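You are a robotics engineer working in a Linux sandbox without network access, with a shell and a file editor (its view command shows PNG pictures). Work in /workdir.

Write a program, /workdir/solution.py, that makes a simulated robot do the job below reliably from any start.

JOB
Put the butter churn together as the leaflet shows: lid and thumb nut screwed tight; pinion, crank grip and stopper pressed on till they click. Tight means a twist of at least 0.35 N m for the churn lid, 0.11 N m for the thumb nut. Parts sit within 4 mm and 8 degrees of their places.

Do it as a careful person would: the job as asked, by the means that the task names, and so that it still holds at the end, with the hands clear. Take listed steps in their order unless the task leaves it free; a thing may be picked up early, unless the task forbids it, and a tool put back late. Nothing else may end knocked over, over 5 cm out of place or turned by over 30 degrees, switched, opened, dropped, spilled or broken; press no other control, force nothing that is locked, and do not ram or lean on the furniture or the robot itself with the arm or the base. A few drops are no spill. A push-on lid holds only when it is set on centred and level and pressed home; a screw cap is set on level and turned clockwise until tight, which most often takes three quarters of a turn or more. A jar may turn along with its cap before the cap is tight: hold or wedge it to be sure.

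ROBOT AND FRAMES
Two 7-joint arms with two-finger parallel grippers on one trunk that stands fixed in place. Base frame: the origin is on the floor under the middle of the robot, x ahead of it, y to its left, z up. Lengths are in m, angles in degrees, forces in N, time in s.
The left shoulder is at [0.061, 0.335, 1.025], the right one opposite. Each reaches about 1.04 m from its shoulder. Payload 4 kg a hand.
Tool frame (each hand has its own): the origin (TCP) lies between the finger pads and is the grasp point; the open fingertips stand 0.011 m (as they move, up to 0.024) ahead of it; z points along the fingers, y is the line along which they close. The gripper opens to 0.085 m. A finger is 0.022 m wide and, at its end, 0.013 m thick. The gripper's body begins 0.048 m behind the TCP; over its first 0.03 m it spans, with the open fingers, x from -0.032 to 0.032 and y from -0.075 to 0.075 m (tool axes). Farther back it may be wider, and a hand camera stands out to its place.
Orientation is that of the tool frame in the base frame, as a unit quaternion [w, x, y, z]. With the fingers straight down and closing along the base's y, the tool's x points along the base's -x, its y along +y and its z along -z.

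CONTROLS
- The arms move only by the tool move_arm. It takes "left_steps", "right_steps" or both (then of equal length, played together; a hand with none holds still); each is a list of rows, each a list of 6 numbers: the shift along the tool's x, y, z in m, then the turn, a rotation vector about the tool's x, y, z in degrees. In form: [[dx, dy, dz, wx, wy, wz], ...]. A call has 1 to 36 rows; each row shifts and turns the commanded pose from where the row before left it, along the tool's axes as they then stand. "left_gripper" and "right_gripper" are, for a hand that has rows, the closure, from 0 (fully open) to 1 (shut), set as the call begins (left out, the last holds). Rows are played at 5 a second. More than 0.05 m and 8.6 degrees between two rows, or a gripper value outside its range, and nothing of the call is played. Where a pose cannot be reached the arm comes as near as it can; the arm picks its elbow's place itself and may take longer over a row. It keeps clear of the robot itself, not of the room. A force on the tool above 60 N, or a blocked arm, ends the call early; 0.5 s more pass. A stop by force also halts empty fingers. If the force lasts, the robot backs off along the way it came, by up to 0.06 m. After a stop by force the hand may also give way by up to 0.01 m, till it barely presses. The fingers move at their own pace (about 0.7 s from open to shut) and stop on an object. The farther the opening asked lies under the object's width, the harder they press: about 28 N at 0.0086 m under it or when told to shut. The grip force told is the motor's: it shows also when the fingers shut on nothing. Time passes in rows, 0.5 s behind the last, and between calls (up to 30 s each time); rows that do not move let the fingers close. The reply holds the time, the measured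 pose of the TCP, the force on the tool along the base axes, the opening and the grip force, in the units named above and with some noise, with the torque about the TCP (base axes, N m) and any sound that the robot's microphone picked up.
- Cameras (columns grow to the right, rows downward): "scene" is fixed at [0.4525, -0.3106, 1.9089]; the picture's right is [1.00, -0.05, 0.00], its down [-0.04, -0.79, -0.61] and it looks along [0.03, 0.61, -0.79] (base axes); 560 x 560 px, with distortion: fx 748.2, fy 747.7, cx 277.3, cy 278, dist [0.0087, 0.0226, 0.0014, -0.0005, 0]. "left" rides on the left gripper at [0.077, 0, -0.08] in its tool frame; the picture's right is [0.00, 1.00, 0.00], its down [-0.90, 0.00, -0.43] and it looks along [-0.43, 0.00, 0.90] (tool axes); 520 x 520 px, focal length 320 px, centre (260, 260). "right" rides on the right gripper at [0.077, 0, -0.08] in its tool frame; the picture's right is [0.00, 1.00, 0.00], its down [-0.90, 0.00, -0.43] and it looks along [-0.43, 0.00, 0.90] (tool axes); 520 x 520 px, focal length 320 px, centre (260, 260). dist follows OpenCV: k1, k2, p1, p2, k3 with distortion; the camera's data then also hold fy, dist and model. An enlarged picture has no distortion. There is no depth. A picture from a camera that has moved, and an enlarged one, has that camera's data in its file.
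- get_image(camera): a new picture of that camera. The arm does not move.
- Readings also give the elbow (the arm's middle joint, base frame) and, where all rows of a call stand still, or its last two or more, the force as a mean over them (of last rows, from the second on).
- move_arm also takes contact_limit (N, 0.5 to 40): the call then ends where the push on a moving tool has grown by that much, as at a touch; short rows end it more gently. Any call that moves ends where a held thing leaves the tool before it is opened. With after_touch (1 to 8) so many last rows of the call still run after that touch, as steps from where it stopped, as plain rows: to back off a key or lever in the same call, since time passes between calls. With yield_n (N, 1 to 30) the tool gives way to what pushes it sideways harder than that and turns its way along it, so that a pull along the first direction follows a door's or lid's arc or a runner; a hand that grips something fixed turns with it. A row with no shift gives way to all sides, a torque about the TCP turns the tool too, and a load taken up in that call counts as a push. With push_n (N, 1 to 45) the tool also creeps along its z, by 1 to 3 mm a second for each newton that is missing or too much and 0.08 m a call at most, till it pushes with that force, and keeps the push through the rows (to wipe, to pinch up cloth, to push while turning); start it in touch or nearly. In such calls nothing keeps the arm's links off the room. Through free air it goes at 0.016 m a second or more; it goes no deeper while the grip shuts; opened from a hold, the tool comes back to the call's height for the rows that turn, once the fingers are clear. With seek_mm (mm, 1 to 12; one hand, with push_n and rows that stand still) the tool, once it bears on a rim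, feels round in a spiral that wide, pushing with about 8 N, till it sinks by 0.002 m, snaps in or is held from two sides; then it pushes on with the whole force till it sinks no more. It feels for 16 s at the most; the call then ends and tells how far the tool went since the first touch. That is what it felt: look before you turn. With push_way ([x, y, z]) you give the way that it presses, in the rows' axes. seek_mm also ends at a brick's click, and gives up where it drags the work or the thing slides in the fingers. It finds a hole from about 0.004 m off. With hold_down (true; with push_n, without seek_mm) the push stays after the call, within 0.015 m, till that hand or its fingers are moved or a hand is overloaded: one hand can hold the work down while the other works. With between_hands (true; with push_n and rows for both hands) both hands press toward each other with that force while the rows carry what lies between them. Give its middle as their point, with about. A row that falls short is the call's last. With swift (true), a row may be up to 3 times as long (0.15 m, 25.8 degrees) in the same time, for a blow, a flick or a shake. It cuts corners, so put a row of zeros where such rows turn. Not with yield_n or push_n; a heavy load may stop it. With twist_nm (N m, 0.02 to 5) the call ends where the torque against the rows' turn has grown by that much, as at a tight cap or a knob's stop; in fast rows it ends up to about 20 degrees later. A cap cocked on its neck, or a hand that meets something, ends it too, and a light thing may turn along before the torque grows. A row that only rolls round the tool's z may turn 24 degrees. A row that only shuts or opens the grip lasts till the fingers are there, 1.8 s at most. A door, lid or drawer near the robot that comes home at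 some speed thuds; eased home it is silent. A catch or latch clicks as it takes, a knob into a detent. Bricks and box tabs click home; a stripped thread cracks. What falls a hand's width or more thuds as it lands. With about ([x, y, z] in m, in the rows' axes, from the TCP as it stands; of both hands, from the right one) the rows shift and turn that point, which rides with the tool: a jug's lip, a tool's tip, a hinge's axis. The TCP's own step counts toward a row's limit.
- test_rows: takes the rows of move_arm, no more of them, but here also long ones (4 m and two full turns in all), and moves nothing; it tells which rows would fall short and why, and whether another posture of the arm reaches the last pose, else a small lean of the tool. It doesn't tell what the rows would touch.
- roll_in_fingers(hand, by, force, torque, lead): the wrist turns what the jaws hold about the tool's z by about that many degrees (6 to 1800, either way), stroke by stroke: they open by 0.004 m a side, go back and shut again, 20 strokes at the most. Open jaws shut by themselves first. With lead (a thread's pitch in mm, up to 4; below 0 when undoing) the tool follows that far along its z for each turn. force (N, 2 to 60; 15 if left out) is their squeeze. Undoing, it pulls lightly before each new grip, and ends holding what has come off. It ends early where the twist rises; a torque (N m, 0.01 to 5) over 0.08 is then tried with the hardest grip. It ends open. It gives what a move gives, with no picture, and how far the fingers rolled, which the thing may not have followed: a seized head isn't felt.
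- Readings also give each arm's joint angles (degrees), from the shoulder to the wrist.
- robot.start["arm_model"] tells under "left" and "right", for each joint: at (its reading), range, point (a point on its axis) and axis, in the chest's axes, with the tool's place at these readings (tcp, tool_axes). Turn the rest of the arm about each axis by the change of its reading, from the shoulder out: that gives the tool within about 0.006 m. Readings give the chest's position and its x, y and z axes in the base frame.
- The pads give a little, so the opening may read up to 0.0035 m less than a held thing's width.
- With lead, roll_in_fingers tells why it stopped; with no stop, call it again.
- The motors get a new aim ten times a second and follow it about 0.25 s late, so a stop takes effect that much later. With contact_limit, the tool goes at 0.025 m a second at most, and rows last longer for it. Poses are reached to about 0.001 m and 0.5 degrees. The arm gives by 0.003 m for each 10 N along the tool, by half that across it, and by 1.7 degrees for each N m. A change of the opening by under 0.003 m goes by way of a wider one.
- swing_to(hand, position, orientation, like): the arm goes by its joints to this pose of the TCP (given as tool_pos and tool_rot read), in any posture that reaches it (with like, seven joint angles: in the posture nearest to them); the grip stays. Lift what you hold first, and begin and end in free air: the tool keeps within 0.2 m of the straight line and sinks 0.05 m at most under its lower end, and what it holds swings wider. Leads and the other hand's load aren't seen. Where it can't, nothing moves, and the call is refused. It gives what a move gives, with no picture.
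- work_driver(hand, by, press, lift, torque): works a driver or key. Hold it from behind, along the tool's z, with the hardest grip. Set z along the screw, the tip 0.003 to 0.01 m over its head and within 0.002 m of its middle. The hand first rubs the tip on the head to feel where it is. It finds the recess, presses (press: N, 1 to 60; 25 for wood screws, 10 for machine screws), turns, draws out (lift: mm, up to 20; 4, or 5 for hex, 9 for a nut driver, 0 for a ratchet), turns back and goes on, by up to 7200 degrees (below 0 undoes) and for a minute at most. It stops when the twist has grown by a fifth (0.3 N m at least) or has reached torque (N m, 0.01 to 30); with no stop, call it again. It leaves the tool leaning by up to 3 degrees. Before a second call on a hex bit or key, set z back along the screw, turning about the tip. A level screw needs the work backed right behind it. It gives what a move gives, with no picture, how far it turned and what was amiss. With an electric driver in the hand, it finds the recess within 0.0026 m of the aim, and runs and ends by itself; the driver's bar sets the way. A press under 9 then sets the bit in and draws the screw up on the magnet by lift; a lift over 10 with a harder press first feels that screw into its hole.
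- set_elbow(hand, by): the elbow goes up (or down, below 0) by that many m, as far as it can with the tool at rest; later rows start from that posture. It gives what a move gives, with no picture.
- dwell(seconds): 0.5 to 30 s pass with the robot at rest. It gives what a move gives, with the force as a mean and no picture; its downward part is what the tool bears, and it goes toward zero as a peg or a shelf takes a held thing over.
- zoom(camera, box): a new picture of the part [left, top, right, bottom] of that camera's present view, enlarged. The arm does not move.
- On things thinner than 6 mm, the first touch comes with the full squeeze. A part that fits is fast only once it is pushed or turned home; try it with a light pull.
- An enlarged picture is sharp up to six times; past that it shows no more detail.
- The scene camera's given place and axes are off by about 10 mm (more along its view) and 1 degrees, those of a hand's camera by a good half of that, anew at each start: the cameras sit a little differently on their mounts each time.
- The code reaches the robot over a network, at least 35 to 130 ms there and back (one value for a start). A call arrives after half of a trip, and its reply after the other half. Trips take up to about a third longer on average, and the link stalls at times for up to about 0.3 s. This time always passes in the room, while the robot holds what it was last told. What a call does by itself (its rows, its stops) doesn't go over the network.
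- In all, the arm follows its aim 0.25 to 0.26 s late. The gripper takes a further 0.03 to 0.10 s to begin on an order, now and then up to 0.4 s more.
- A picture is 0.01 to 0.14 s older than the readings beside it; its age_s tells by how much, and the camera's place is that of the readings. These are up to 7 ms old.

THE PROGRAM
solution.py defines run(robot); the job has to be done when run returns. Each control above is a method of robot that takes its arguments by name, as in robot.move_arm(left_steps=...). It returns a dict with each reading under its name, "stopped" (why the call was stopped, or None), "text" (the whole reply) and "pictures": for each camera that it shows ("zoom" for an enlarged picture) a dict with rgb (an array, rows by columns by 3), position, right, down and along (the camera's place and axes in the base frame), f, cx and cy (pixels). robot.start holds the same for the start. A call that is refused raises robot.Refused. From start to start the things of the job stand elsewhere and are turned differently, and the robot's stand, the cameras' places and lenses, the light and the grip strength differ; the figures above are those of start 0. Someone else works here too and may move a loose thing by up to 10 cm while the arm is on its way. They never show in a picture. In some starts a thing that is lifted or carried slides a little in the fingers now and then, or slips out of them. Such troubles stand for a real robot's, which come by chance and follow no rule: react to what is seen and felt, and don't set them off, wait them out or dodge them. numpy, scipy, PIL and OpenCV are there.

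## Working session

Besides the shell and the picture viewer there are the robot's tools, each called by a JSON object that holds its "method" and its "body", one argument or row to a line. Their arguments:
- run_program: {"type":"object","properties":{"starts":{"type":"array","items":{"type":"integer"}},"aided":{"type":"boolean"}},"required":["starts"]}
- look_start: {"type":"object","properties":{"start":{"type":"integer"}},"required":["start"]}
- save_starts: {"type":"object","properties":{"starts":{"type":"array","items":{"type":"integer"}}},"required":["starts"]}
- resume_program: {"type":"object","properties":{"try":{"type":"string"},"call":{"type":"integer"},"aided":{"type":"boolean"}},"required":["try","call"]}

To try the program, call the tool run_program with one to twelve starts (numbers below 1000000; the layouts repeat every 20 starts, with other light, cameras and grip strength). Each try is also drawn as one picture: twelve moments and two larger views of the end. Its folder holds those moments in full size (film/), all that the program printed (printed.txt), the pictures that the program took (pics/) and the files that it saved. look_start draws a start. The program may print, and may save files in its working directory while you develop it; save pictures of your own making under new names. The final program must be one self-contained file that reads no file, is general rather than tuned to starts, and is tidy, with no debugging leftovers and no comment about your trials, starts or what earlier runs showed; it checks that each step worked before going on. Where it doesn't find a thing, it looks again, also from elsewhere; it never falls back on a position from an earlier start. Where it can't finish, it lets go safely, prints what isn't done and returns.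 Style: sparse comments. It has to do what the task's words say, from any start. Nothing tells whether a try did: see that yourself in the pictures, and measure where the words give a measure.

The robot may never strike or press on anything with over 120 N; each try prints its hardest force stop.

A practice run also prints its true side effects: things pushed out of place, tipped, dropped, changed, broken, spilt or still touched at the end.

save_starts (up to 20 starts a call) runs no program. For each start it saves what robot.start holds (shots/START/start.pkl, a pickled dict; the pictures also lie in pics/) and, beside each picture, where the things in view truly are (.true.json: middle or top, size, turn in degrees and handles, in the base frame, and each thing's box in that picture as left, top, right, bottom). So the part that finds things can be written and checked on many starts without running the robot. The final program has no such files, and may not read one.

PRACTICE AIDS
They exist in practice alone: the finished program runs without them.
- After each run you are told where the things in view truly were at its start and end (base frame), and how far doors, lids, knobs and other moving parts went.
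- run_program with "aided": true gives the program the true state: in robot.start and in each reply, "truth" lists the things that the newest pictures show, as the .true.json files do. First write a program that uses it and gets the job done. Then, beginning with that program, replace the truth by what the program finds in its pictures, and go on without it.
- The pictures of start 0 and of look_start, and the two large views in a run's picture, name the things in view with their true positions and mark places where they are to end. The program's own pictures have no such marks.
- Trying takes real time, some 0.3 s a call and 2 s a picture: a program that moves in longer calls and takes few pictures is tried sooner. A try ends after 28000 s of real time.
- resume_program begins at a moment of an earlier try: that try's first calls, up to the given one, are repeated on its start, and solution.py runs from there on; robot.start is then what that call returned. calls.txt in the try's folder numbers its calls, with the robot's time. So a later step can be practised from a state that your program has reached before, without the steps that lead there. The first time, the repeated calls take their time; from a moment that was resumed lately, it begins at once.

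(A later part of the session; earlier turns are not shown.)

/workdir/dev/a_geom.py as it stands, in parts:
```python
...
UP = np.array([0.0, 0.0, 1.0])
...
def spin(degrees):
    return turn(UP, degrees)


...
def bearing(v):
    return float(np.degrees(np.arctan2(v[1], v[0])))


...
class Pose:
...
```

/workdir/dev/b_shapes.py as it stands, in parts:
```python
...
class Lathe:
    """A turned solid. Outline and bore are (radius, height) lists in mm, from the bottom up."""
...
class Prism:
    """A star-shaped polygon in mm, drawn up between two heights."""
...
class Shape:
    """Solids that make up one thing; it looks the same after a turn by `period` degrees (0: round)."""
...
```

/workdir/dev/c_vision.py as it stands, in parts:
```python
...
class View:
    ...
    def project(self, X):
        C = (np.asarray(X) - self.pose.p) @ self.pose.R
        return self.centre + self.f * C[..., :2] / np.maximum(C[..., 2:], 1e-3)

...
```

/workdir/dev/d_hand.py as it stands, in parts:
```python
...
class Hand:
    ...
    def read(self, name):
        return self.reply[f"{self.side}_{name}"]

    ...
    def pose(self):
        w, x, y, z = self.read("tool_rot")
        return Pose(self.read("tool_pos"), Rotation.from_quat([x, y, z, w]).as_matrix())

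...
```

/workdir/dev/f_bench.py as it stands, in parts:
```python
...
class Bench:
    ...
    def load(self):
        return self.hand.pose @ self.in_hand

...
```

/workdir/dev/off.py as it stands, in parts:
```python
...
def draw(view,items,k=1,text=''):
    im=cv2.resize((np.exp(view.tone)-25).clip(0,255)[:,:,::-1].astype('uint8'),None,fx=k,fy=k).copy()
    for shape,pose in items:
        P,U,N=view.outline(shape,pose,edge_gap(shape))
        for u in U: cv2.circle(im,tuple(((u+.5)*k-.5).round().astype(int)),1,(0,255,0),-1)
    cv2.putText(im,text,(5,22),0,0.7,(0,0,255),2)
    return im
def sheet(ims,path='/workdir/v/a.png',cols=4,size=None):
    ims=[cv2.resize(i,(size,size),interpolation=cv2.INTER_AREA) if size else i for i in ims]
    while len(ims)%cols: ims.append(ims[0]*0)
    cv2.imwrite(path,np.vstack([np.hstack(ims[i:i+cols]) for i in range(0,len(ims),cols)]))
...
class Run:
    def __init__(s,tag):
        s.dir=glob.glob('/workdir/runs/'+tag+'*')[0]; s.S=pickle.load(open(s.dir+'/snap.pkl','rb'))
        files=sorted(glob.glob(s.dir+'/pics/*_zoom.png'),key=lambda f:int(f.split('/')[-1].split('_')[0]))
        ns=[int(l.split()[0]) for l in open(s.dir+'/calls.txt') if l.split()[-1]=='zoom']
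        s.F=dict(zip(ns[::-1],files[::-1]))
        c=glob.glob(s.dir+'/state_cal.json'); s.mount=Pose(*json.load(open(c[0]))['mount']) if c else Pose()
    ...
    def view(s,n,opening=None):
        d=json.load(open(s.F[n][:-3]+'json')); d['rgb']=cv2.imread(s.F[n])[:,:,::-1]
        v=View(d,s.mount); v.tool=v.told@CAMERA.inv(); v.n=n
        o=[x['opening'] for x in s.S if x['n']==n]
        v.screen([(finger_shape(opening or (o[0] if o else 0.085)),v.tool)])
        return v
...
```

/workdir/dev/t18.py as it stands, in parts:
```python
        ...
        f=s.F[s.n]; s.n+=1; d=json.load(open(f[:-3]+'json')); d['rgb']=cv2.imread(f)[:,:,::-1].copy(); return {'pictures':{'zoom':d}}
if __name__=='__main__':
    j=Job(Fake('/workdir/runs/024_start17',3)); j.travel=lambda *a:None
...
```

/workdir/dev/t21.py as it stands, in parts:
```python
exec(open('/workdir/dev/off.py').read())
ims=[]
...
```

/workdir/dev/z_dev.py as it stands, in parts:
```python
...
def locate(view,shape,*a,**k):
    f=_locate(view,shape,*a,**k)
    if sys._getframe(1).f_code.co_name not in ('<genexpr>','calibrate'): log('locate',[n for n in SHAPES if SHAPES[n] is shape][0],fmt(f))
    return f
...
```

View /workdir/v/a.png

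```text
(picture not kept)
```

```bash
cd /workdir && cat dev/b_shapes.py dev/c_vision.py dev/c2_search.py
```

```text
# ------------------------------------------------------------------ shapes

def line_samples(a, b, gap):
    n = max(1, int(np.linalg.norm(b - a) / gap + 0.5))
    s = (np.arange(n)[:, None] + 0.5) / n
    return a + s * (b - a), np.tile(unit(b - a), (n, 1))


class Lathe:
    """A turned solid. Outline and bore are (radius, height) lists in mm, from the bottom up."""

    def __init__(self, outline, bore=(), at=(0, 0, 0), R=None, clear=False, smooth=False):
        self.outline = np.array(outline, float) * MM
        self.bore = np.array(bore, float).reshape(-1, 2) * MM
        self.pose = Pose(np.array(at) * MM, R)
        self.clear, self.smooth = clear, smooth

    def contains(self, P):
        r, z = np.hypot(P[..., 0], P[..., 1]), P[..., 2]
        hit = r < np.interp(z, self.outline[:, 1], self.outline[:, 0], 0, 0)
        if len(self.bore):
            hit &= r >= np.interp(z, self.bore[:, 1], self.bore[:, 0], 0, 0)
        return hit

    def rings(self, gap, profile):
        for r, z in profile:
            a = np.linspace(0, 2 * np.pi, max(10, int(2 * np.pi * r / gap)), endpoint=False)
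            c, s = np.cos(a), np.sin(a)
            yield np.column_stack([r * c, r * s, z + 0 * a]), np.column_stack([-s, c, 0 * a])

    def skin(self, gap):
        return np.vstack([p for p, _ in self.rings(gap, self.outline)])

    def rims(self, gap):
        return () if self.smooth else self.rings(gap, np.vstack([self.outline, self.bore]))

    def flanks(self, eye, gap):
        away = max(np.hypot(eye[0], eye[1]), 1e-6)
        for (r0, z0), (r1, z1) in zip(self.outline, self.outline[1:]):
            if z1 - z0 < 1e-4:
                continue
            cos = (r0 + (r1 - r0) / (z1 - z0) * (eye[2] - z0)) / away
            for side in (-1, 1) if abs(cos) < 1 else ():
                a = np.arctan2(eye[1], eye[0]) + side * np.arccos(cos)
                d = np.array([np.cos(a), np.sin(a), 0])
                yield line_samples(r0 * d + z0 * UP, r1 * d + z1 * UP, gap)


class Prism:
    """A star-shaped polygon in mm, drawn up between two heights."""

    def __init__(self, corners, z0, z1, at=(0, 0, 0), R=None, bore=0, upright_edges=True):
        self.corners = np.column_stack([np.array(corners, float) * MM, np.zeros(len(corners))])
        self.z, self.bore = (z0 * MM, z1 * MM), bore * MM
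        self.pose = Pose(np.array(at) * MM, R)
        self.clear, self.upright_edges = False, upright_edges
        rim = np.vstack([np.linspace(a, b, 30, endpoint=False) for a, b in self.sides()])
        angles = np.arctan2(rim[:, 1], rim[:, 0])
        self.radius = np.interp(np.linspace(-np.pi, np.pi, 1441), angles,
                                np.hypot(rim[:, 0], rim[:, 1]), period=2 * np.pi)

    def sides(self):
        return zip(self.corners, np.roll(self.corners, -1, axis=0))

    def contains(self, P):
        hit = (P[..., 2] > self.z[0]) & (P[..., 2] < self.z[1])
        x, y = P[hit][:, 0], P[hit][:, 1]
        r = np.hypot(x, y)
        hit[hit] = (r < self.radius[(np.arctan2(y, x) * 720 / np.pi + 720.5).astype(int)]) & (r >= self.bore)
        return hit

    def skin(self, gap):
        return np.vstack([self.corners + z * UP for z in self.z])

    def flanks(self, eye, gap):
        return ()

    def rims(self, gap):
        for a, b in self.sides():
            for z in self.z:
                yield line_samples(a + z * UP, b + z * UP, gap)
            if self.upright_edges:
                yield line_samples(a + self.z[0] * UP, a + self.z[1] * UP, 2 * gap)


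def box(length, width, z0, z1, at=(0, 0, 0), R=None):
    x, y = length / 2, width / 2
    return Prism([(x, y), (-x, y), (-x, -y), (x, -y)], z0, z1, at, R)


def glass_tube(radius, *path):
    """Straight pieces between (x, z) points."""
    return [Lathe([(radius, 0), (radius, np.hypot(x1 - x0, z1 - z0))], at=(x0, 0, z0), clear=True, smooth=True,
                  R=turn((0, 1, 0), bearing((z1 - z0, x1 - x0)))) for (x0, z0), (x1, z1) in zip(path, path[1:])]


def cog(count, root, tip, foot, crest, z0, z1, bore=0):
    """A toothed disc; foot and crest are a tooth's widths as shares of the pitch."""
    tooth = ((-foot, root), (-crest, tip), (crest, tip), (foot, root))
    polar = [(2 * np.pi * (k + share / 2) / count, r) for k in range(count) for share, r in tooth]
    return [Prism([(r * np.cos(a), r * np.sin(a)) for a, r in polar], z0, z1, bore=bore, upright_edges=False),
            Lathe([(tip - 0.1, z0), (tip - 0.1, z1)], clear=True, smooth=True)]


class Shape:
    """Solids that make up one thing; it looks the same after a turn by `period` degrees (0: round)."""

    def __init__(self, solids, period=0, middle=None):
        self.solids, self.period = solids, period
        self.skins = [s.pose(s.skin(3 * MM)) for s in solids]
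        self.skin = np.vstack(self.skins)
        self.middle = (self.skin.min(0) + self.skin.max(0)) / 2 if middle is None else np.multiply(middle, MM)
        self.reach = np.linalg.norm(self.skin - self.middle, axis=1).max()
        self.height = self.skin[:, 2].max()

    def contains(self, P):
        hit = np.zeros(P.shape[:-1], bool)
        near = np.einsum("...i,...i", P - self.middle, P - self.middle) < self.reach ** 2
        Q = P[near]
        hit[near] = np.any([s.contains(s.pose.inv()(Q)) for s in self.solids if not s.clear], axis=0)
        return hit

    def hides(self, P, eye, start=0.7 * MM):
        length = min(np.linalg.norm(P - self.middle, axis=1).max() + self.reach, 0.25)
        steps = start + length * np.linspace(0, 1, 60) ** 1.7
        return self.contains(P[:, None] + unit(eye - P)[:, None] * steps[:, None]).any(axis=1)

    @lru_cache(maxsize=64)
    def rims(self, gap):
        found = [(s.pose(p), t @ s.pose.R.T) for s in self.solids for p, t in s.rims(gap)]
        return tuple(np.vstack(part) for part in zip(*found))

    @lru_cache(maxsize=8)
    def edges_from(self, eye, gap):
        found = [(s.pose(p), t @ s.pose.R.T) for s in self.solids for p, t in s.flanks(s.pose.inv()(eye), gap)]
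        P, T = (np.vstack(part) for part in zip(self.rims(gap), *found))
        shown = ~self.hides(P + unit(eye - P) * 0.3 * MM + 0.1 * MM * unit(P - self.middle), eye)
        return P[shown], T[shown]

    def edges(self, eye, gap):
        """Points and directions of the edges that show from `eye`, in the shape's own frame."""
        return self.edges_from(tuple(np.round(eye / 0.004) * 0.004), gap)


# ------------------------------------------------------------------ vision

EDGE_CONTRAST = 0.015


class View:
    """A picture with its camera's pose, corrected by the mounting error `mount`."""

    def __init__(self, picture, mount=None):
        self.told = Pose(picture["position"], Rotation.from_matrix(
            np.column_stack([picture[k] for k in ("right", "down", "along")])).as_matrix())
        self.pose = self.told @ (mount or Pose())
        self.f, self.centre = picture["f"], np.array([picture["cx"], picture["cy"]]) - 0.5
        self.tone = np.log(cv2.GaussianBlur(np.asarray(picture["rgb"], np.float32), (0, 0), 0.9) + 25)
        self.size = np.array(self.tone.shape[1::-1])
        self.screens, self.shade = [], []

    def gradients(self):
        return [cv2.Sobel(self.tone, cv2.CV_32F, *d) / 8 for d in ((1, 0), (0, 1))]

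    def project(self, X):
        C = (np.asarray(X) - self.pose.p) @ self.pose.R
        return self.centre + self.f * C[..., :2] / np.maximum(C[..., 2:], 1e-3)

    def rays(self, U):
        U = (np.asarray(U, float) - self.centre) / self.f
        return np.concatenate([U, np.ones_like(U[..., :1])], axis=-1) @ self.pose.R.T

    def on_plane(self, U, z):
        d = self.rays(U)
        return self.pose.p + d * (z - self.pose.p[2]) / d[..., 2:]

    def scale(self, X):
        return self.f / ((X - self.pose.p) @ self.pose.axis)

    def sample(self, image, U):
        flat = np.asarray(U, np.float32).reshape(-1, U.shape[-2], 2)
        out = cv2.remap(image, flat, None, cv2.INTER_LINEAR, borderMode=cv2.BORDER_REPLICATE)
        return out.reshape(U.shape[:-1] + image.shape[2:])

    def silhouette(self, things):
        mask = np.zeros(self.tone.shape[:2], np.uint8)
        for shape, pose in things:
            for skin in shape.skins:
                X = pose(skin)
                X = X[(X - self.pose.p) @ self.pose.axis > 0.004]
                if len(X):
                    cv2.fillConvexPoly(mask, cv2.convexHull(self.project(X).round().astype(np.int32)), 1)
        return mask

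    def screen(self, things):
        """Note what may hide other things: first the fingers."""
        self.screens = things
        self.shade = [self.silhouette([thing]) > 0 for thing in things]

    def sees(self, X, margin=3):
        U = self.project(X)
        seen = ((U > margin) & (U < self.size - 1 - margin)).all(axis=1)
        u, v = np.clip(U, 0, self.size - 1).astype(int).T
        for (shape, pose), shade in zip(self.screens, self.shade):
            doubt, back = seen & shade[v, u], pose.inv()
            if doubt.any():
                seen[doubt] = ~shape.hides(back(X[doubt]), back(self.pose.p))
        return seen

    def outline(self, shape, pose, gap):
        """The shape's edges as they should show: points in its frame, pixels and pixel normals."""
        P, T = shape.edges(pose.inv()(self.pose.p), gap)
        X = pose(P)
        U = self.project(X)
        along = self.project(pose(P + 1e-4 * T)) - U
        keep = self.sees(X) & (np.linalg.norm(along, axis=1) > 2e-5 * self.scale(X))
        return P[keep], U[keep], unit(along[keep])[:, ::-1] * [1, -1]

    def contrast(self, U, N, span):
        """Edge strength along each normal, at whole pixels from -span to span."""
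        steps = np.arange(-span - 1, span + 2)[:, None]
        line = U[:, None] + N[:, None] * steps
        side = N[:, None, ::-1] * [1.5, -1.5]
        tone = sum(self.sample(self.tone, line + k * side) for k in (-1, 0, 1)) / 3
        change = (tone[:, 2:] - tone[:, :-2]) / 2
        grey = change.mean(axis=2, keepdims=True)
        return np.sqrt(grey[..., 0] ** 2 + 2 * ((change - grey) ** 2).sum(axis=2))

    @lru_cache(maxsize=4)
    def edge_field(self, pitch):
        """Edge directions as doubled angles, their length the edge's weight, spread over `pitch` pixels."""
        if pitch:
            return cv2.GaussianBlur(self.edge_field(0), (0, 0), 0.5 * pitch)
        dx, dy = (np.dstack([d.mean(axis=2), 1.4 * (d - d.mean(axis=2, keepdims=True))]) for d in self.gradients())
        xx, yy, xy = (dx * dx).sum(axis=2), (dy * dy).sum(axis=2), (dx * dy).sum(axis=2)
        return np.dstack([xx - yy, 2 * xy]) / (xx + yy + (1.5 * EDGE_CONTRAST) ** 2)[..., None]

    def match(self, U, N, width):
        """For each edge point the offset to the likeliest edge near it, and that edge's weight."""
        span = int(2.5 * width) + 2
        g = self.contrast(U, N, span)
        offsets = np.arange(1 - span, span)
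        peak = (g[:, 1:-1] >= g[:, :-2]) & (g[:, 1:-1] > g[:, 2:])
        strength = g[:, 1:-1] ** 2 / (g[:, 1:-1] ** 2 + EDGE_CONTRAST ** 2) * peak
        best = np.argmax(strength * g[:, 1:-1] ** 0.3 * np.exp(-0.5 * (offsets / width) ** 2), axis=1)
        i = np.arange(len(U))
        a, b, c = g[i, best], g[i, best + 1], g[i, best + 2]
        return offsets[best] + np.clip(0.5 * (c - a) / (2 * b - a - c + 1e-9), -0.5, 0.5), strength[i, best]


class Fit:
    def __init__(self, pose, score, matches=()):
        self.pose, self.score, self.matches = pose, score, matches


def best(fits):
    return max(fits, key=lambda fit: fit.score)


def edge_gap(shape):
    return max(1.2 * MM, shape.reach / 25)


def refine(views, shape, pose, freedom, axes=None, widths=(1.5, 0.8, 0.4, 0.3), hinge=None):
    """Pull the shape's edges onto the pictures' edges.

    `freedom` is how far it may be off along and about `axes` (mm, degrees); widths are in mm.
    """
    sigma = np.concatenate([np.multiply(freedom[:3], MM), np.radians(freedom[3:])])
    axes = np.eye(3) if axes is None else axes
    total, score, matches = np.zeros(6), 0.0, []
    for width in widths:
        pivot = pose(shape.middle if hinge is None else hinge)
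        rows, gaps, weights, spreads, matches = [], [], [], [], []
        for view in views:
            P, U, N = view.outline(shape, pose, edge_gap(shape))
            if len(P) < 12:
                continue
            X = pose(P)
            spread = max(width * MM * view.scale(pivot), 1.2)
            offset, weight = view.match(U, N, spread)
            pull = np.column_stack([((view.project(X + 1e-5 * a) - U) * N).sum(axis=1) / 1e-5 for a in np.eye(3)])
            rows.append(np.hstack([pull @ axes, np.cross(X - pivot, pull) @ axes]) * sigma)
            gaps.append(offset)
            weights.append(weight)
            spreads.append(np.full(len(P), spread))
            matches.append((view, P, U + N * offset[:, None], N, weight))
        if not rows:
            return Fit(pose, 0.0)
        J, gap, weight, spread = np.vstack(rows), *map(np.concatenate, (gaps, weights, spreads))
        step = np.zeros(6)
        for _ in range(6):
            w = weight / (1 + ((gap - J @ step) / (0.6 * spread)) ** 2) / (2 * spread) ** 2
            step = np.linalg.solve(J.T @ (J * w[:, None]) + np.eye(6), J.T @ (w * gap) - total)
        total += step
        move = step * sigma
        pose = pose.turned(Rotation.from_rotvec(axes @ move[3:]).as_matrix(), pivot).shifted(axes @ move[:3])
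        score = float(np.mean(weight * np.exp(-0.5 * ((gap - J @ step) / (0.8 * spread)) ** 2)))
    return Fit(pose, score, matches)


def slide(view, shape, pose, reach, axes=None, blur=0.5 * MM):
    """Try the shape's outline at every shift within `reach` along the first two `axes`."""
    axes = np.eye(3) if axes is None else axes
    P, U, N = view.outline(shape, pose, 1.6 * max(edge_gap(shape), 1.5 * blur))
    if len(P) < 12:
        return Fit(pose, 0.0)
    middle = pose(shape.middle)
    pitch = max(blur, 1 / view.scale(middle), reach / 25)
    ticks = np.arange(-int(reach / pitch), int(reach / pitch) + 1) * pitch
    shifts = np.dstack(np.meshgrid(ticks, ticks)).reshape(-1, 2) @ axes[:, :2].T
    x, y, z = np.float32(view.pose.inv()(pose(P)).T)[:, None] + np.float32(shifts @ view.pose.R).T[..., None]
    u, v = (w / z * np.float32(view.f) + np.float32(c) for w, c in zip((x, y), view.centre))
    field = cv2.remap(view.edge_field(max(1, round(pitch * view.scale(middle)))), u, v, cv2.INTER_LINEAR)
    across = np.column_stack([N[:, 0] ** 2 - N[:, 1] ** 2, 2 * N[:, 0] * N[:, 1]])
    scores = np.einsum("ij,j", field.reshape(len(shifts), -1), np.float32(across).ravel()) / len(P)
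    return Fit(pose.shifted(shifts[np.argmax(scores)]), float(scores.max()))


# ------------------------------------------------------------------ search

ON_TABLE, ROUGHLY = (3, 3, 0.05, 0, 0, 6), (4, 4, 2, 1, 1, 8)


def disc(radius):
    return cv2.getStructuringElement(cv2.MORPH_ELLIPSE, (2 * int(radius) + 1,) * 2)


def tint(tone):
    """Red against green, yellow against blue, and brightness."""
    return tone @ np.array([[1, 0.5, 1 / 3], [-1, 0.5, 1 / 3], [0, -1, 1 / 3]], np.float32)


def bare_table(view, slope, scale):
    """Masks of the large, plain, grey parts of a wide picture and of what the largest of them spans."""
    hue = tint(view.tone)[..., :2]
    plain = (slope < max(0.016, 3 * np.median(slope))) & (view.silhouette(view.screens[:1]) == 0)
    plain &= np.linalg.norm(hue - np.median(hue[plain & (view.tone.mean(axis=2) > 4.5)], axis=0), axis=2) < 0.1
    plain = cv2.morphologyEx(plain.astype(np.uint8), cv2.MORPH_OPEN, disc(0.005 * scale))
    _, labels, stats, _ = cv2.connectedComponentsWithStats(plain, connectivity=4)
    areas = np.append(0, stats[1:, cv2.CC_STAT_AREA])
    hull = cv2.convexHull(cv2.findNonZero(np.uint8(labels == areas.argmax())))
    return areas[labels] > 0.008 * scale ** 2, cv2.fillConvexPoly(0 * plain, hull, 1) > 0


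def cores(mask, spacing):
    """The middles and radii of a mask's round patches, largest first; in pixels."""
    depth = cv2.GaussianBlur(cv2.distanceTransform(np.uint8(mask), cv2.DIST_L2, 5), (0, 0), 1)
    peaks = np.argwhere((depth == cv2.dilate(depth, disc(spacing))) & (depth > 3))
    return sorted(((peak[::-1], depth[tuple(peak)]) for peak in peaks), key=lambda core: -core[1])


def blobs(view, table, known):
    """Places and radii of whatever stands on the bare table, or at its edge, and is not among the `known`."""
    scale = view.f / (view.pose.p[2] - table)
    slope = np.hypot(*view.gradients()).max(axis=2)
    bare, spanned = bare_table(view, slope, scale)
    taken = cv2.dilate(view.silhouette(known + view.screens[:1]), disc(0.004 * scale)) > 0
    ground, ring = np.float32(bare + 0.5 * taken), np.array([spin(a)[:2, 0] for a in range(0, 360, 10)])
    found = []
    for mask in (~bare & ~taken & spanned, ~bare & ~taken):
        for u, pixels in cores(mask, 0.008 * scale):
            radius = pixels / view.scale(view.on_plane(u, table))
            point = view.on_plane(u, table + 0.55 * radius)
            sharp = view.sample(slope, u + ring[:, None] * np.arange(pixels + 1)[:, None]).max(axis=1)
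            if (0.007 < radius < 0.09 and 0.2 < np.linalg.norm(point - SHOULDER) < 1.0
                    and view.sample(ground, u + ring * (1.5 * pixels + 5)).mean() > 0.3
                    and np.percentile(sharp, 75) > 0.035
                    and all(np.linalg.norm(point - other) > 1.2 * size or radius > 1.2 * size for other, size in found)):
                found.append((point, radius))
    return found


def leanings(pose, *angles):
    return [pose] + [pose.turned(turn(spin(b)[:, 0], a), pose.p) for a in angles for b in range(0, 360, 30)]


def spins(shape, pose, swing, blur):
    """The pose turned about the upright through its middle, by up to `swing` degrees either way."""
    period = shape.period if abs(pose.axis[2]) > 0.99 else 360
    if period == 0:
        return [pose]
    step = min(max(np.degrees(3 * blur / shape.reach), 2), period / 4)
    count = int(min(swing, period / 2) / step)
    return [pose.turned(spin(k * step), pose(shape.middle)) for k in range(-count, count + 1)]


def locate(view, shape, guesses, reach, freedom, swing=0):
    """The best fit within `reach` (m, sideways) and `swing` (degrees) of any of the guesses."""
    blur = np.clip(reach / 16, 0.5 * MM, max(MM, shape.reach / 30))
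    starts = [slide(view, shape, pose, reach, blur=blur) for guess in guesses
              for pose in spins(shape, guess, swing, blur)]
    starts.sort(key=lambda start: -start.score)
    widths = np.array([1.5, 1, 0.7, 0.4, 0.3]) * np.linspace(max(1, 1.3 * blur / MM), 1, 5)
    return best(refine([view], shape, start.pose, freedom, widths=widths) for start in starts[:4])


def resting(name, R, point, floor):
    """The thing with its middle over `point`, turned by R and lying on `floor`; the dasher stands in its block."""
    shape = SHAPES[name]
    lift = BLOCK_FOOT * (name == "dasher") if R[2, 2] > 0.999 else -(shape.skin @ R[2]).min()
    return Pose((*(point - R @ shape.middle)[:2], floor + lift), R)


def identify(view, name, point, floor, fallen, freedom, doubt=0.0):
    """The best fit of a thing that rests near `point`, upright or, if it may have `fallen`, in any way."""
    shape, upright = SHAPES[name], resting(name, np.eye(3), point, floor)
    ways = [(leanings(upright, 3.2), ROUGHLY) if fallen and name == "dasher" else ([upright], freedom)]
    ways += [([resting(name, R, point, floor)], ROUGHLY) for R in (PARTS[name].rests if fallen else ())]
    reach = max(0.004 + 0.6 * shape.reach, doubt)
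    return best(locate(view, shape, guesses, reach, play, 180) for guesses, play in ways)


def shows_hue(view, name):
    """Whether any patch of the picture has about the thing's hue."""
    _, least, most = LOOKS[name]
    hue = tint(view.tone[::4, ::4])[..., :2]
    hue -= np.median(hue, axis=(0, 1))
    return (np.abs(hue - np.clip(hue, least[:2], most[:2])).max(axis=2) < 0.06).mean() > 0.004


def colour_of(view, name, pose):
    """The thing's tint, and the tone of its darker reds, against what lies round it."""
    scale = view.scale(pose.p)
    inside = cv2.distanceTransform(view.silhouette([(SHAPES[name], pose)]), cv2.DIST_L2, 3) > MM * scale
    around = ~inside & (cv2.distanceTransform(np.uint8(~inside), cv2.DIST_L2, 3) < 0.015 * scale)
    if not (inside.any() and around.any()):
        return np.zeros(4)
    tone, ground = view.tone[inside], np.median(view.tone[around], axis=0)
    return np.append(np.median(tint(tone), axis=0) - tint(ground), np.percentile(tone[:, 0], 10) - ground[0])


def likeness(view, name, fit):
    """The fit's score, less what is wrong with its colour and what is hidden of it."""
    shape, (_, least, most) = SHAPES[name], LOOKS[name]
    colour = colour_of(view, name, fit.pose)
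    edges, _ = shape.edges(fit.pose.inv()(view.pose.p), 2 * edge_gap(shape))
    hidden = 1 - view.sees(fit.pose(edges)).mean()
    return fit.score - np.abs(colour - np.clip(colour, least, most)) @ [1.5, 1.5, 0.5, 0.7] - 0.7 * hidden


def solve_mount(sights, mount):
    """The camera's mounting error and the table's height, from fits of still things in many pictures."""
    names = sorted({name for name, _ in sights})
    places = [np.median([fit.pose.p for n, fit in sights if n == name], axis=0) for name in names]

    def misfit(x):
        out = []
        for name, fit in sights:
            view, P, U, N, weight = fit.matches[0]
            view.pose = view.told @ mount @ small_move(x[:6])
            k = 7 + 2 * names.index(name)
            pose = Pose((*x[k:k + 2], x[6]), fit.pose.R)
            out.append(((view.project(pose(P)) - U) * N).sum(axis=1) * weight / view.scale(pose.p))
        return np.concatenate(out) / (0.2 * MM)

    x = np.concatenate([np.zeros(6), [np.median([p[2] for p in places])], *(p[:2] for p in places)])
    for loss in ("soft_l1", "cauchy"):
        x = least_squares(misfit, x, loss=loss, x_scale=1e-3, max_nfev=40).x
    misfit(x)
    return mount @ small_move(x[:6]), x[6], {name: x[7 + 2 * k:9 + 2 * k] for k, name in enumerate(names)}
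```

```bash
cd /workdir && cat dev/off.py | head -60; cat > dev/t22.py <<'E'
import sys,pickle,glob,json,cv2,numpy as np
exec(open('/workdir/dev/off.py').read())
def tips():
    for run in sorted(glob.glob('/workdir/runs/02[456]*')):
        try: S=pickle.load(open(run+'/snap.pkl','rb'))
        except Exception: continue
        files=sorted(glob.glob(run+'/pics/*_zoom.png'),key=lambda f:int(f.split('/')[-1].split('_')[0]))
        ns=[int(l.split()[0]) for l in open(run+'/calls.txt') if l.split()[-1]=='zoom']
        F=dict(zip(ns[::-1],files[::-1])); seen={}
        for s in S:
            if s['name']=='?': seen.setdefault(s['n'],[]).append(s)
        for n,ss in seen.items(): yield run.split('/')[-1],n,F[n],ss
if __name__=='__main__':
    ims=[]
    for run,n,f,ss in tips():
        s=max(ss,key=lambda s:s['score']); im=cv2.imread(f); U=s['U'][0].astype(float); c=np.array([U[:,0].mean(),U[:,1].max()-30]).astype(int)
        crop=cv2.getRectSubPix(im,(150,150),(float(c[0]),float(c[1]))); crop=cv2.resize(crop,(260,260),interpolation=cv2.INTER_CUBIC)
        cv2.putText(crop,f'{run[1:3]}/{run[9:]} {n}',(3,14),0,0.5,(0,255,255),1); ims.append(crop)
    print(len(ims)); ims=ims[::2][:15]
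    while len(ims)%5: ims.append(ims[0]*0)
    cv2.imwrite('/workdir/v/a.png',np.vstack([np.hstack(ims[i:i+5]) for i in range(0,len(ims),5)]))
E
python3 dev/t22.py
```

```text
import pickle,sys,time,os,glob,json
for f in ['a_geom','b_shapes','b2_parts','c_vision','c2_search','d_hand','f_bench','g_job']:
    if os.path.exists(f'/workdir/dev/{f}.py'): exec(compile(open(f'/workdir/dev/{f}.py').read(),f,'exec'))
np.set_printoptions(precision=4, suppress=True, linewidth=160)
NAMES={'stopper':'stopper','drive gear':'gear','pinion gear':'pinion','shaft bush':'bush','churn jar':'jar','churn crank':'crank','thumb nut':'nut','crank grip':'grip','churn lid':'lid','churn dasher':'dasher','dasher block':'block'}
def ps(p): return f'({p.p[0]*1e3:.1f},{p.p[1]*1e3:.1f},{p.p[2]*1e3:.1f} yaw {p.yaw:.1f} tilt {p.tilt:.1f})'
def draw(view,items,k=1,text=''):
    im=cv2.resize((np.exp(view.tone)-25).clip(0,255)[:,:,::-1].astype('uint8'),None,fx=k,fy=k).copy()
    for shape,pose in items:
        P,U,N=view.outline(shape,pose,edge_gap(shape))
        for u in U: cv2.circle(im,tuple(((u+.5)*k-.5).round().astype(int)),1,(0,255,0),-1)
    cv2.putText(im,text,(5,22),0,0.7,(0,0,255),2)
    return im
def sheet(ims,path='/workdir/v/a.png',cols=4,size=None):
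    ims=[cv2.resize(i,(size,size),interpolation=cv2.INTER_AREA) if size else i for i in ims]
    while len(ims)%cols: ims.append(ims[0]*0)
    cv2.imwrite(path,np.vstack([np.hstack(ims[i:i+cols]) for i in range(0,len(ims),cols)]))
def truepose(t):
    n=NAMES[t['name']]; R=spin(t['yaw']); p=np.array([*t['centre'][:2],t['foot_top_z'][0]])
    if n=='crank': p-=R[:,0]*.030
    if n=='jar': p+=R[:,0]*.0265
    return Pose(p,R)
class Run:
    def __init__(s,tag):
        s.dir=glob.glob('/workdir/runs/'+tag+'*')[0]; s.S=pickle.load(open(s.dir+'/snap.pkl','rb'))
        files=sorted(glob.glob(s.dir+'/pics/*_zoom.png'),key=lambda f:int(f.split('/')[-1].split('_')[0]))
        ns=[int(l.split()[0]) for l in open(s.dir+'/calls.txt') if l.split()[-1]=='zoom']
        s.F=dict(zip(ns[::-1],files[::-1]))
        c=glob.glob(s.dir+'/state_cal.json'); s.mount=Pose(*json.load(open(c[0]))['mount']) if c else Pose()
    def fits(s,name):
        last={}
        for x in s.S:
            if x['name']==name and (x['n'] not in last or x['score']>last[x['n']]['score']-0.05): last[x['n']]=x
        return last
    def view(s,n,opening=None):
        d=json.load(open(s.F[n][:-3]+'json')); d['rgb']=cv2.imread(s.F[n])[:,:,::-1]
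        v=View(d,s.mount); v.tool=v.told@CAMERA.inv(); v.n=n
        o=[x['opening'] for x in s.S if x['n']==n]
        v.screen([(finger_shape(opening or (o[0] if o else 0.085)),v.tool)])
        return v
def survey(tag):
    d=glob.glob('/workdir/runs/'+tag+'*')[0]
    return pickle.load(open(d+'/saved.pkl','rb')), pickle.load(open(d+'/mount.pkl','rb'))
def data(tag):
    d=glob.glob('/workdir/runs/'+tag+'*')[0]; D=pickle.load(open(d+'/data.pkl','rb'))
    mount=Pose(*json.load(open(d+'/state_cal.json'))['mount'])
    return D,mount
def dview(p,mount=None):
    v=View({**p,'rgb':cv2.imdecode(p['rgb'],1)},mount); v.tool=v.told@CAMERA.inv(); v.screen([(finger_shape(0.085),v.tool)]); return v
27
```

View /workdir/v/a.png

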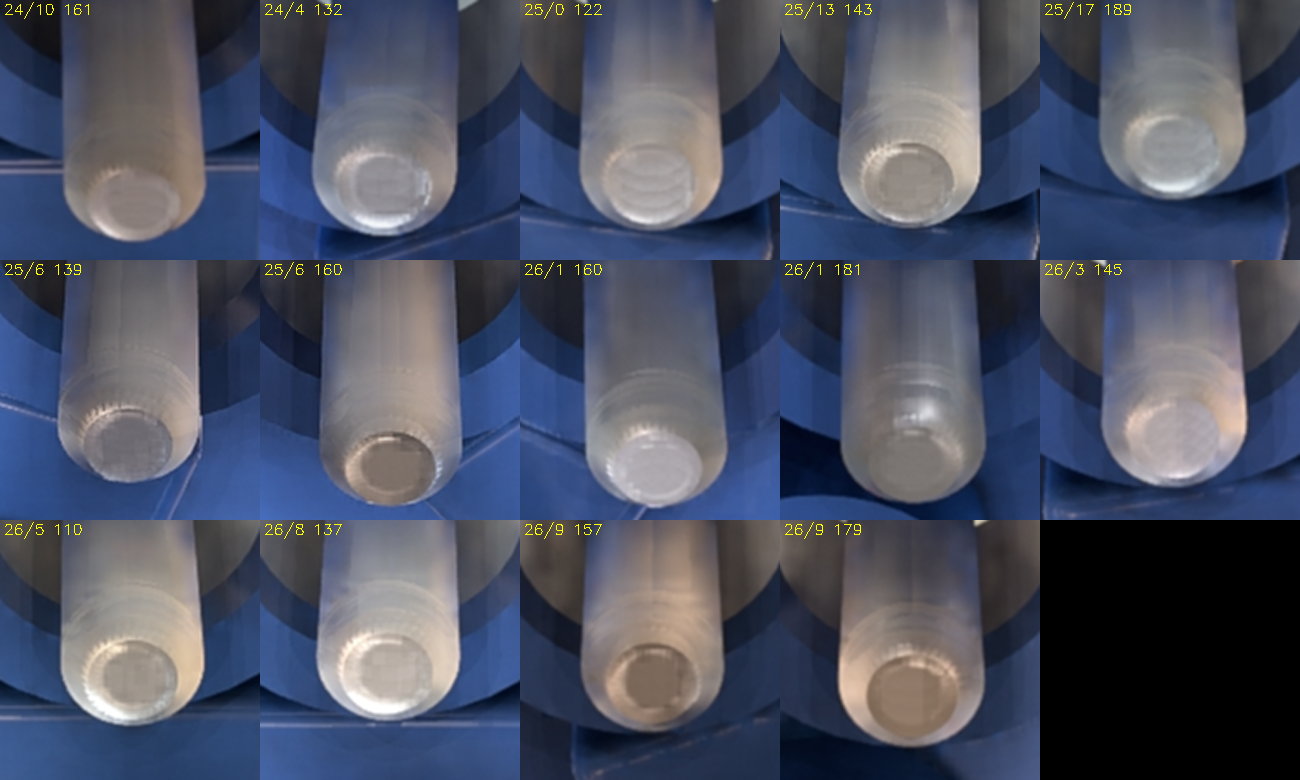

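```bash
cd /workdir && cat > dev/t23.py <<'E'
__name__='x'
exec(open('/workdir/dev/t22.py').read())
arc=[(3.9*np.cos(a),3.9*np.sin(a)) for a in np.radians(np.arange(-80,81,8))]
SH=Shape([Lathe([(3.9,148),(3.9,159.8),(2.5,162)],smooth=True),Prism(arc,159.8,159.8,upright_edges=False)])
ims=[];R={}
for run,n,f,ss in tips():
    r=R.setdefault(run,Run(run)); v=r.view(n)
    g=Pose(*ss[0]['guess']); old=max(ss,key=lambda s:s['score']); oldtip=Pose(*old['pose'])(UP*.162)
    g=Pose(g.p,spin(bearing(g.p-v.pose.p)))
    t=time.time()
    fit=locate(v,SH,[g],0.006,(2,2,0.05,0.5,0.5,0))
    tip=fit.pose(UP*.162)
    print(run,n,f'{fit.score:.2f}',((tip-g.p)[:2]*1e3).round(1),'old',((oldtip-g.p)[:2]*1e3).round(1),f'{time.time()-t:.2f}s')
    im=draw(v,[(SH,fit.pose)]); c=v.project(tip)
    crop=cv2.getRectSubPix(im,(180,180),(float(c[0]),float(c[1]-20))); cv2.putText(crop,f'{run[1:3]}/{run[9:]} {n}',(3,14),0,0.5,(0,255,255),1); ims.append(crop)
sheet(ims,cols=7)
E
python3 dev/t23.py
```

```text
024_start10 161 0.85 [2.7 0.4] old [-2.   2.1] 0.11s
024_start2 125 0.91 [1.1 3.6] old [0.9 4. ] 0.14s
024_start4 132 0.90 [0.9 1.9] old [-2.   4.5] 0.15s
024_start6 134 0.85 [ 1.5 -0.2] old [-2.1  1.2] 0.13s
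025_start0 122 0.85 [ 3.  -0.2] old [-0.   1.7] 0.12s
025_start10 162 0.86 [5.2 0.8] old [3.8 1.6] 0.16s
025_start13 143 0.90 [ 2.4 -2.1] old [-0.5 -0.2] 0.16s
025_start13 153 0.91 [ 2.3 -2.3] old [ 1.6 -0.8] 0.10s
025_start17 189 0.89 [0.4 0.4] old [-1.   1.3] 0.10s
025_start4 134 0.89 [4.7 2.3] old [4.4 2.6] 0.09s
025_start6 139 0.87 [ 1.2 -0.2] old [-2.   1.3] 0.10s
025_start6 149 0.88 [ 1.  -0.9] old [-1.2  2.2] 0.08s
025_start6 160 0.88 [ 0.4 -0.9] old [-0.1  4.1] 0.08s
026_start1 150 0.89 [ 1.1 -0.4] old [-2.2  0.8] 0.10s
026_start1 160 0.88 [ 0.8 -0.2] old [-4.3 -1.1] 0.14s
026_start1 170 0.89 [ 1.  -0.8] old [-1.7  2.5] 0.13s
026_start1 181 0.90 [-0.7 -0.4] old [ 4.  -1.5] 0.10s
026_start3 135 0.89 [-0.5 -0.6] old [-4.   0.3] 0.10s
026_start3 145 0.89 [-1.2 -0.4] old [-3.6  1.9] 0.08s
026_start3 155 0.90 [-1.5 -0.5] old [-0.1 -1. ] 0.12s
026_start5 110 0.89 [ 0.6 -0.1] old [-1.5  0.5] 0.09s
026_start7 136 0.93 [ 1.5 -0.8] old [ 0.1 -0.2] 0.09s
026_start8 137 0.90 [4.1 0.6] old [2.7 1.5] 0.08s
026_start9 147 0.88 [ 0.4 -0.9] old [-1.9  1.6] 0.09s
026_start9 157 0.89 [-0.4 -0.5] old [-1.   1.9] 0.09s
026_start9 167 0.89 [ 0.4 -0.4] old [-2.2  0.4] 0.09s
026_start9 179 0.88 [-1.   0.7] old [ 1.2 -1.7] 0.10s
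```

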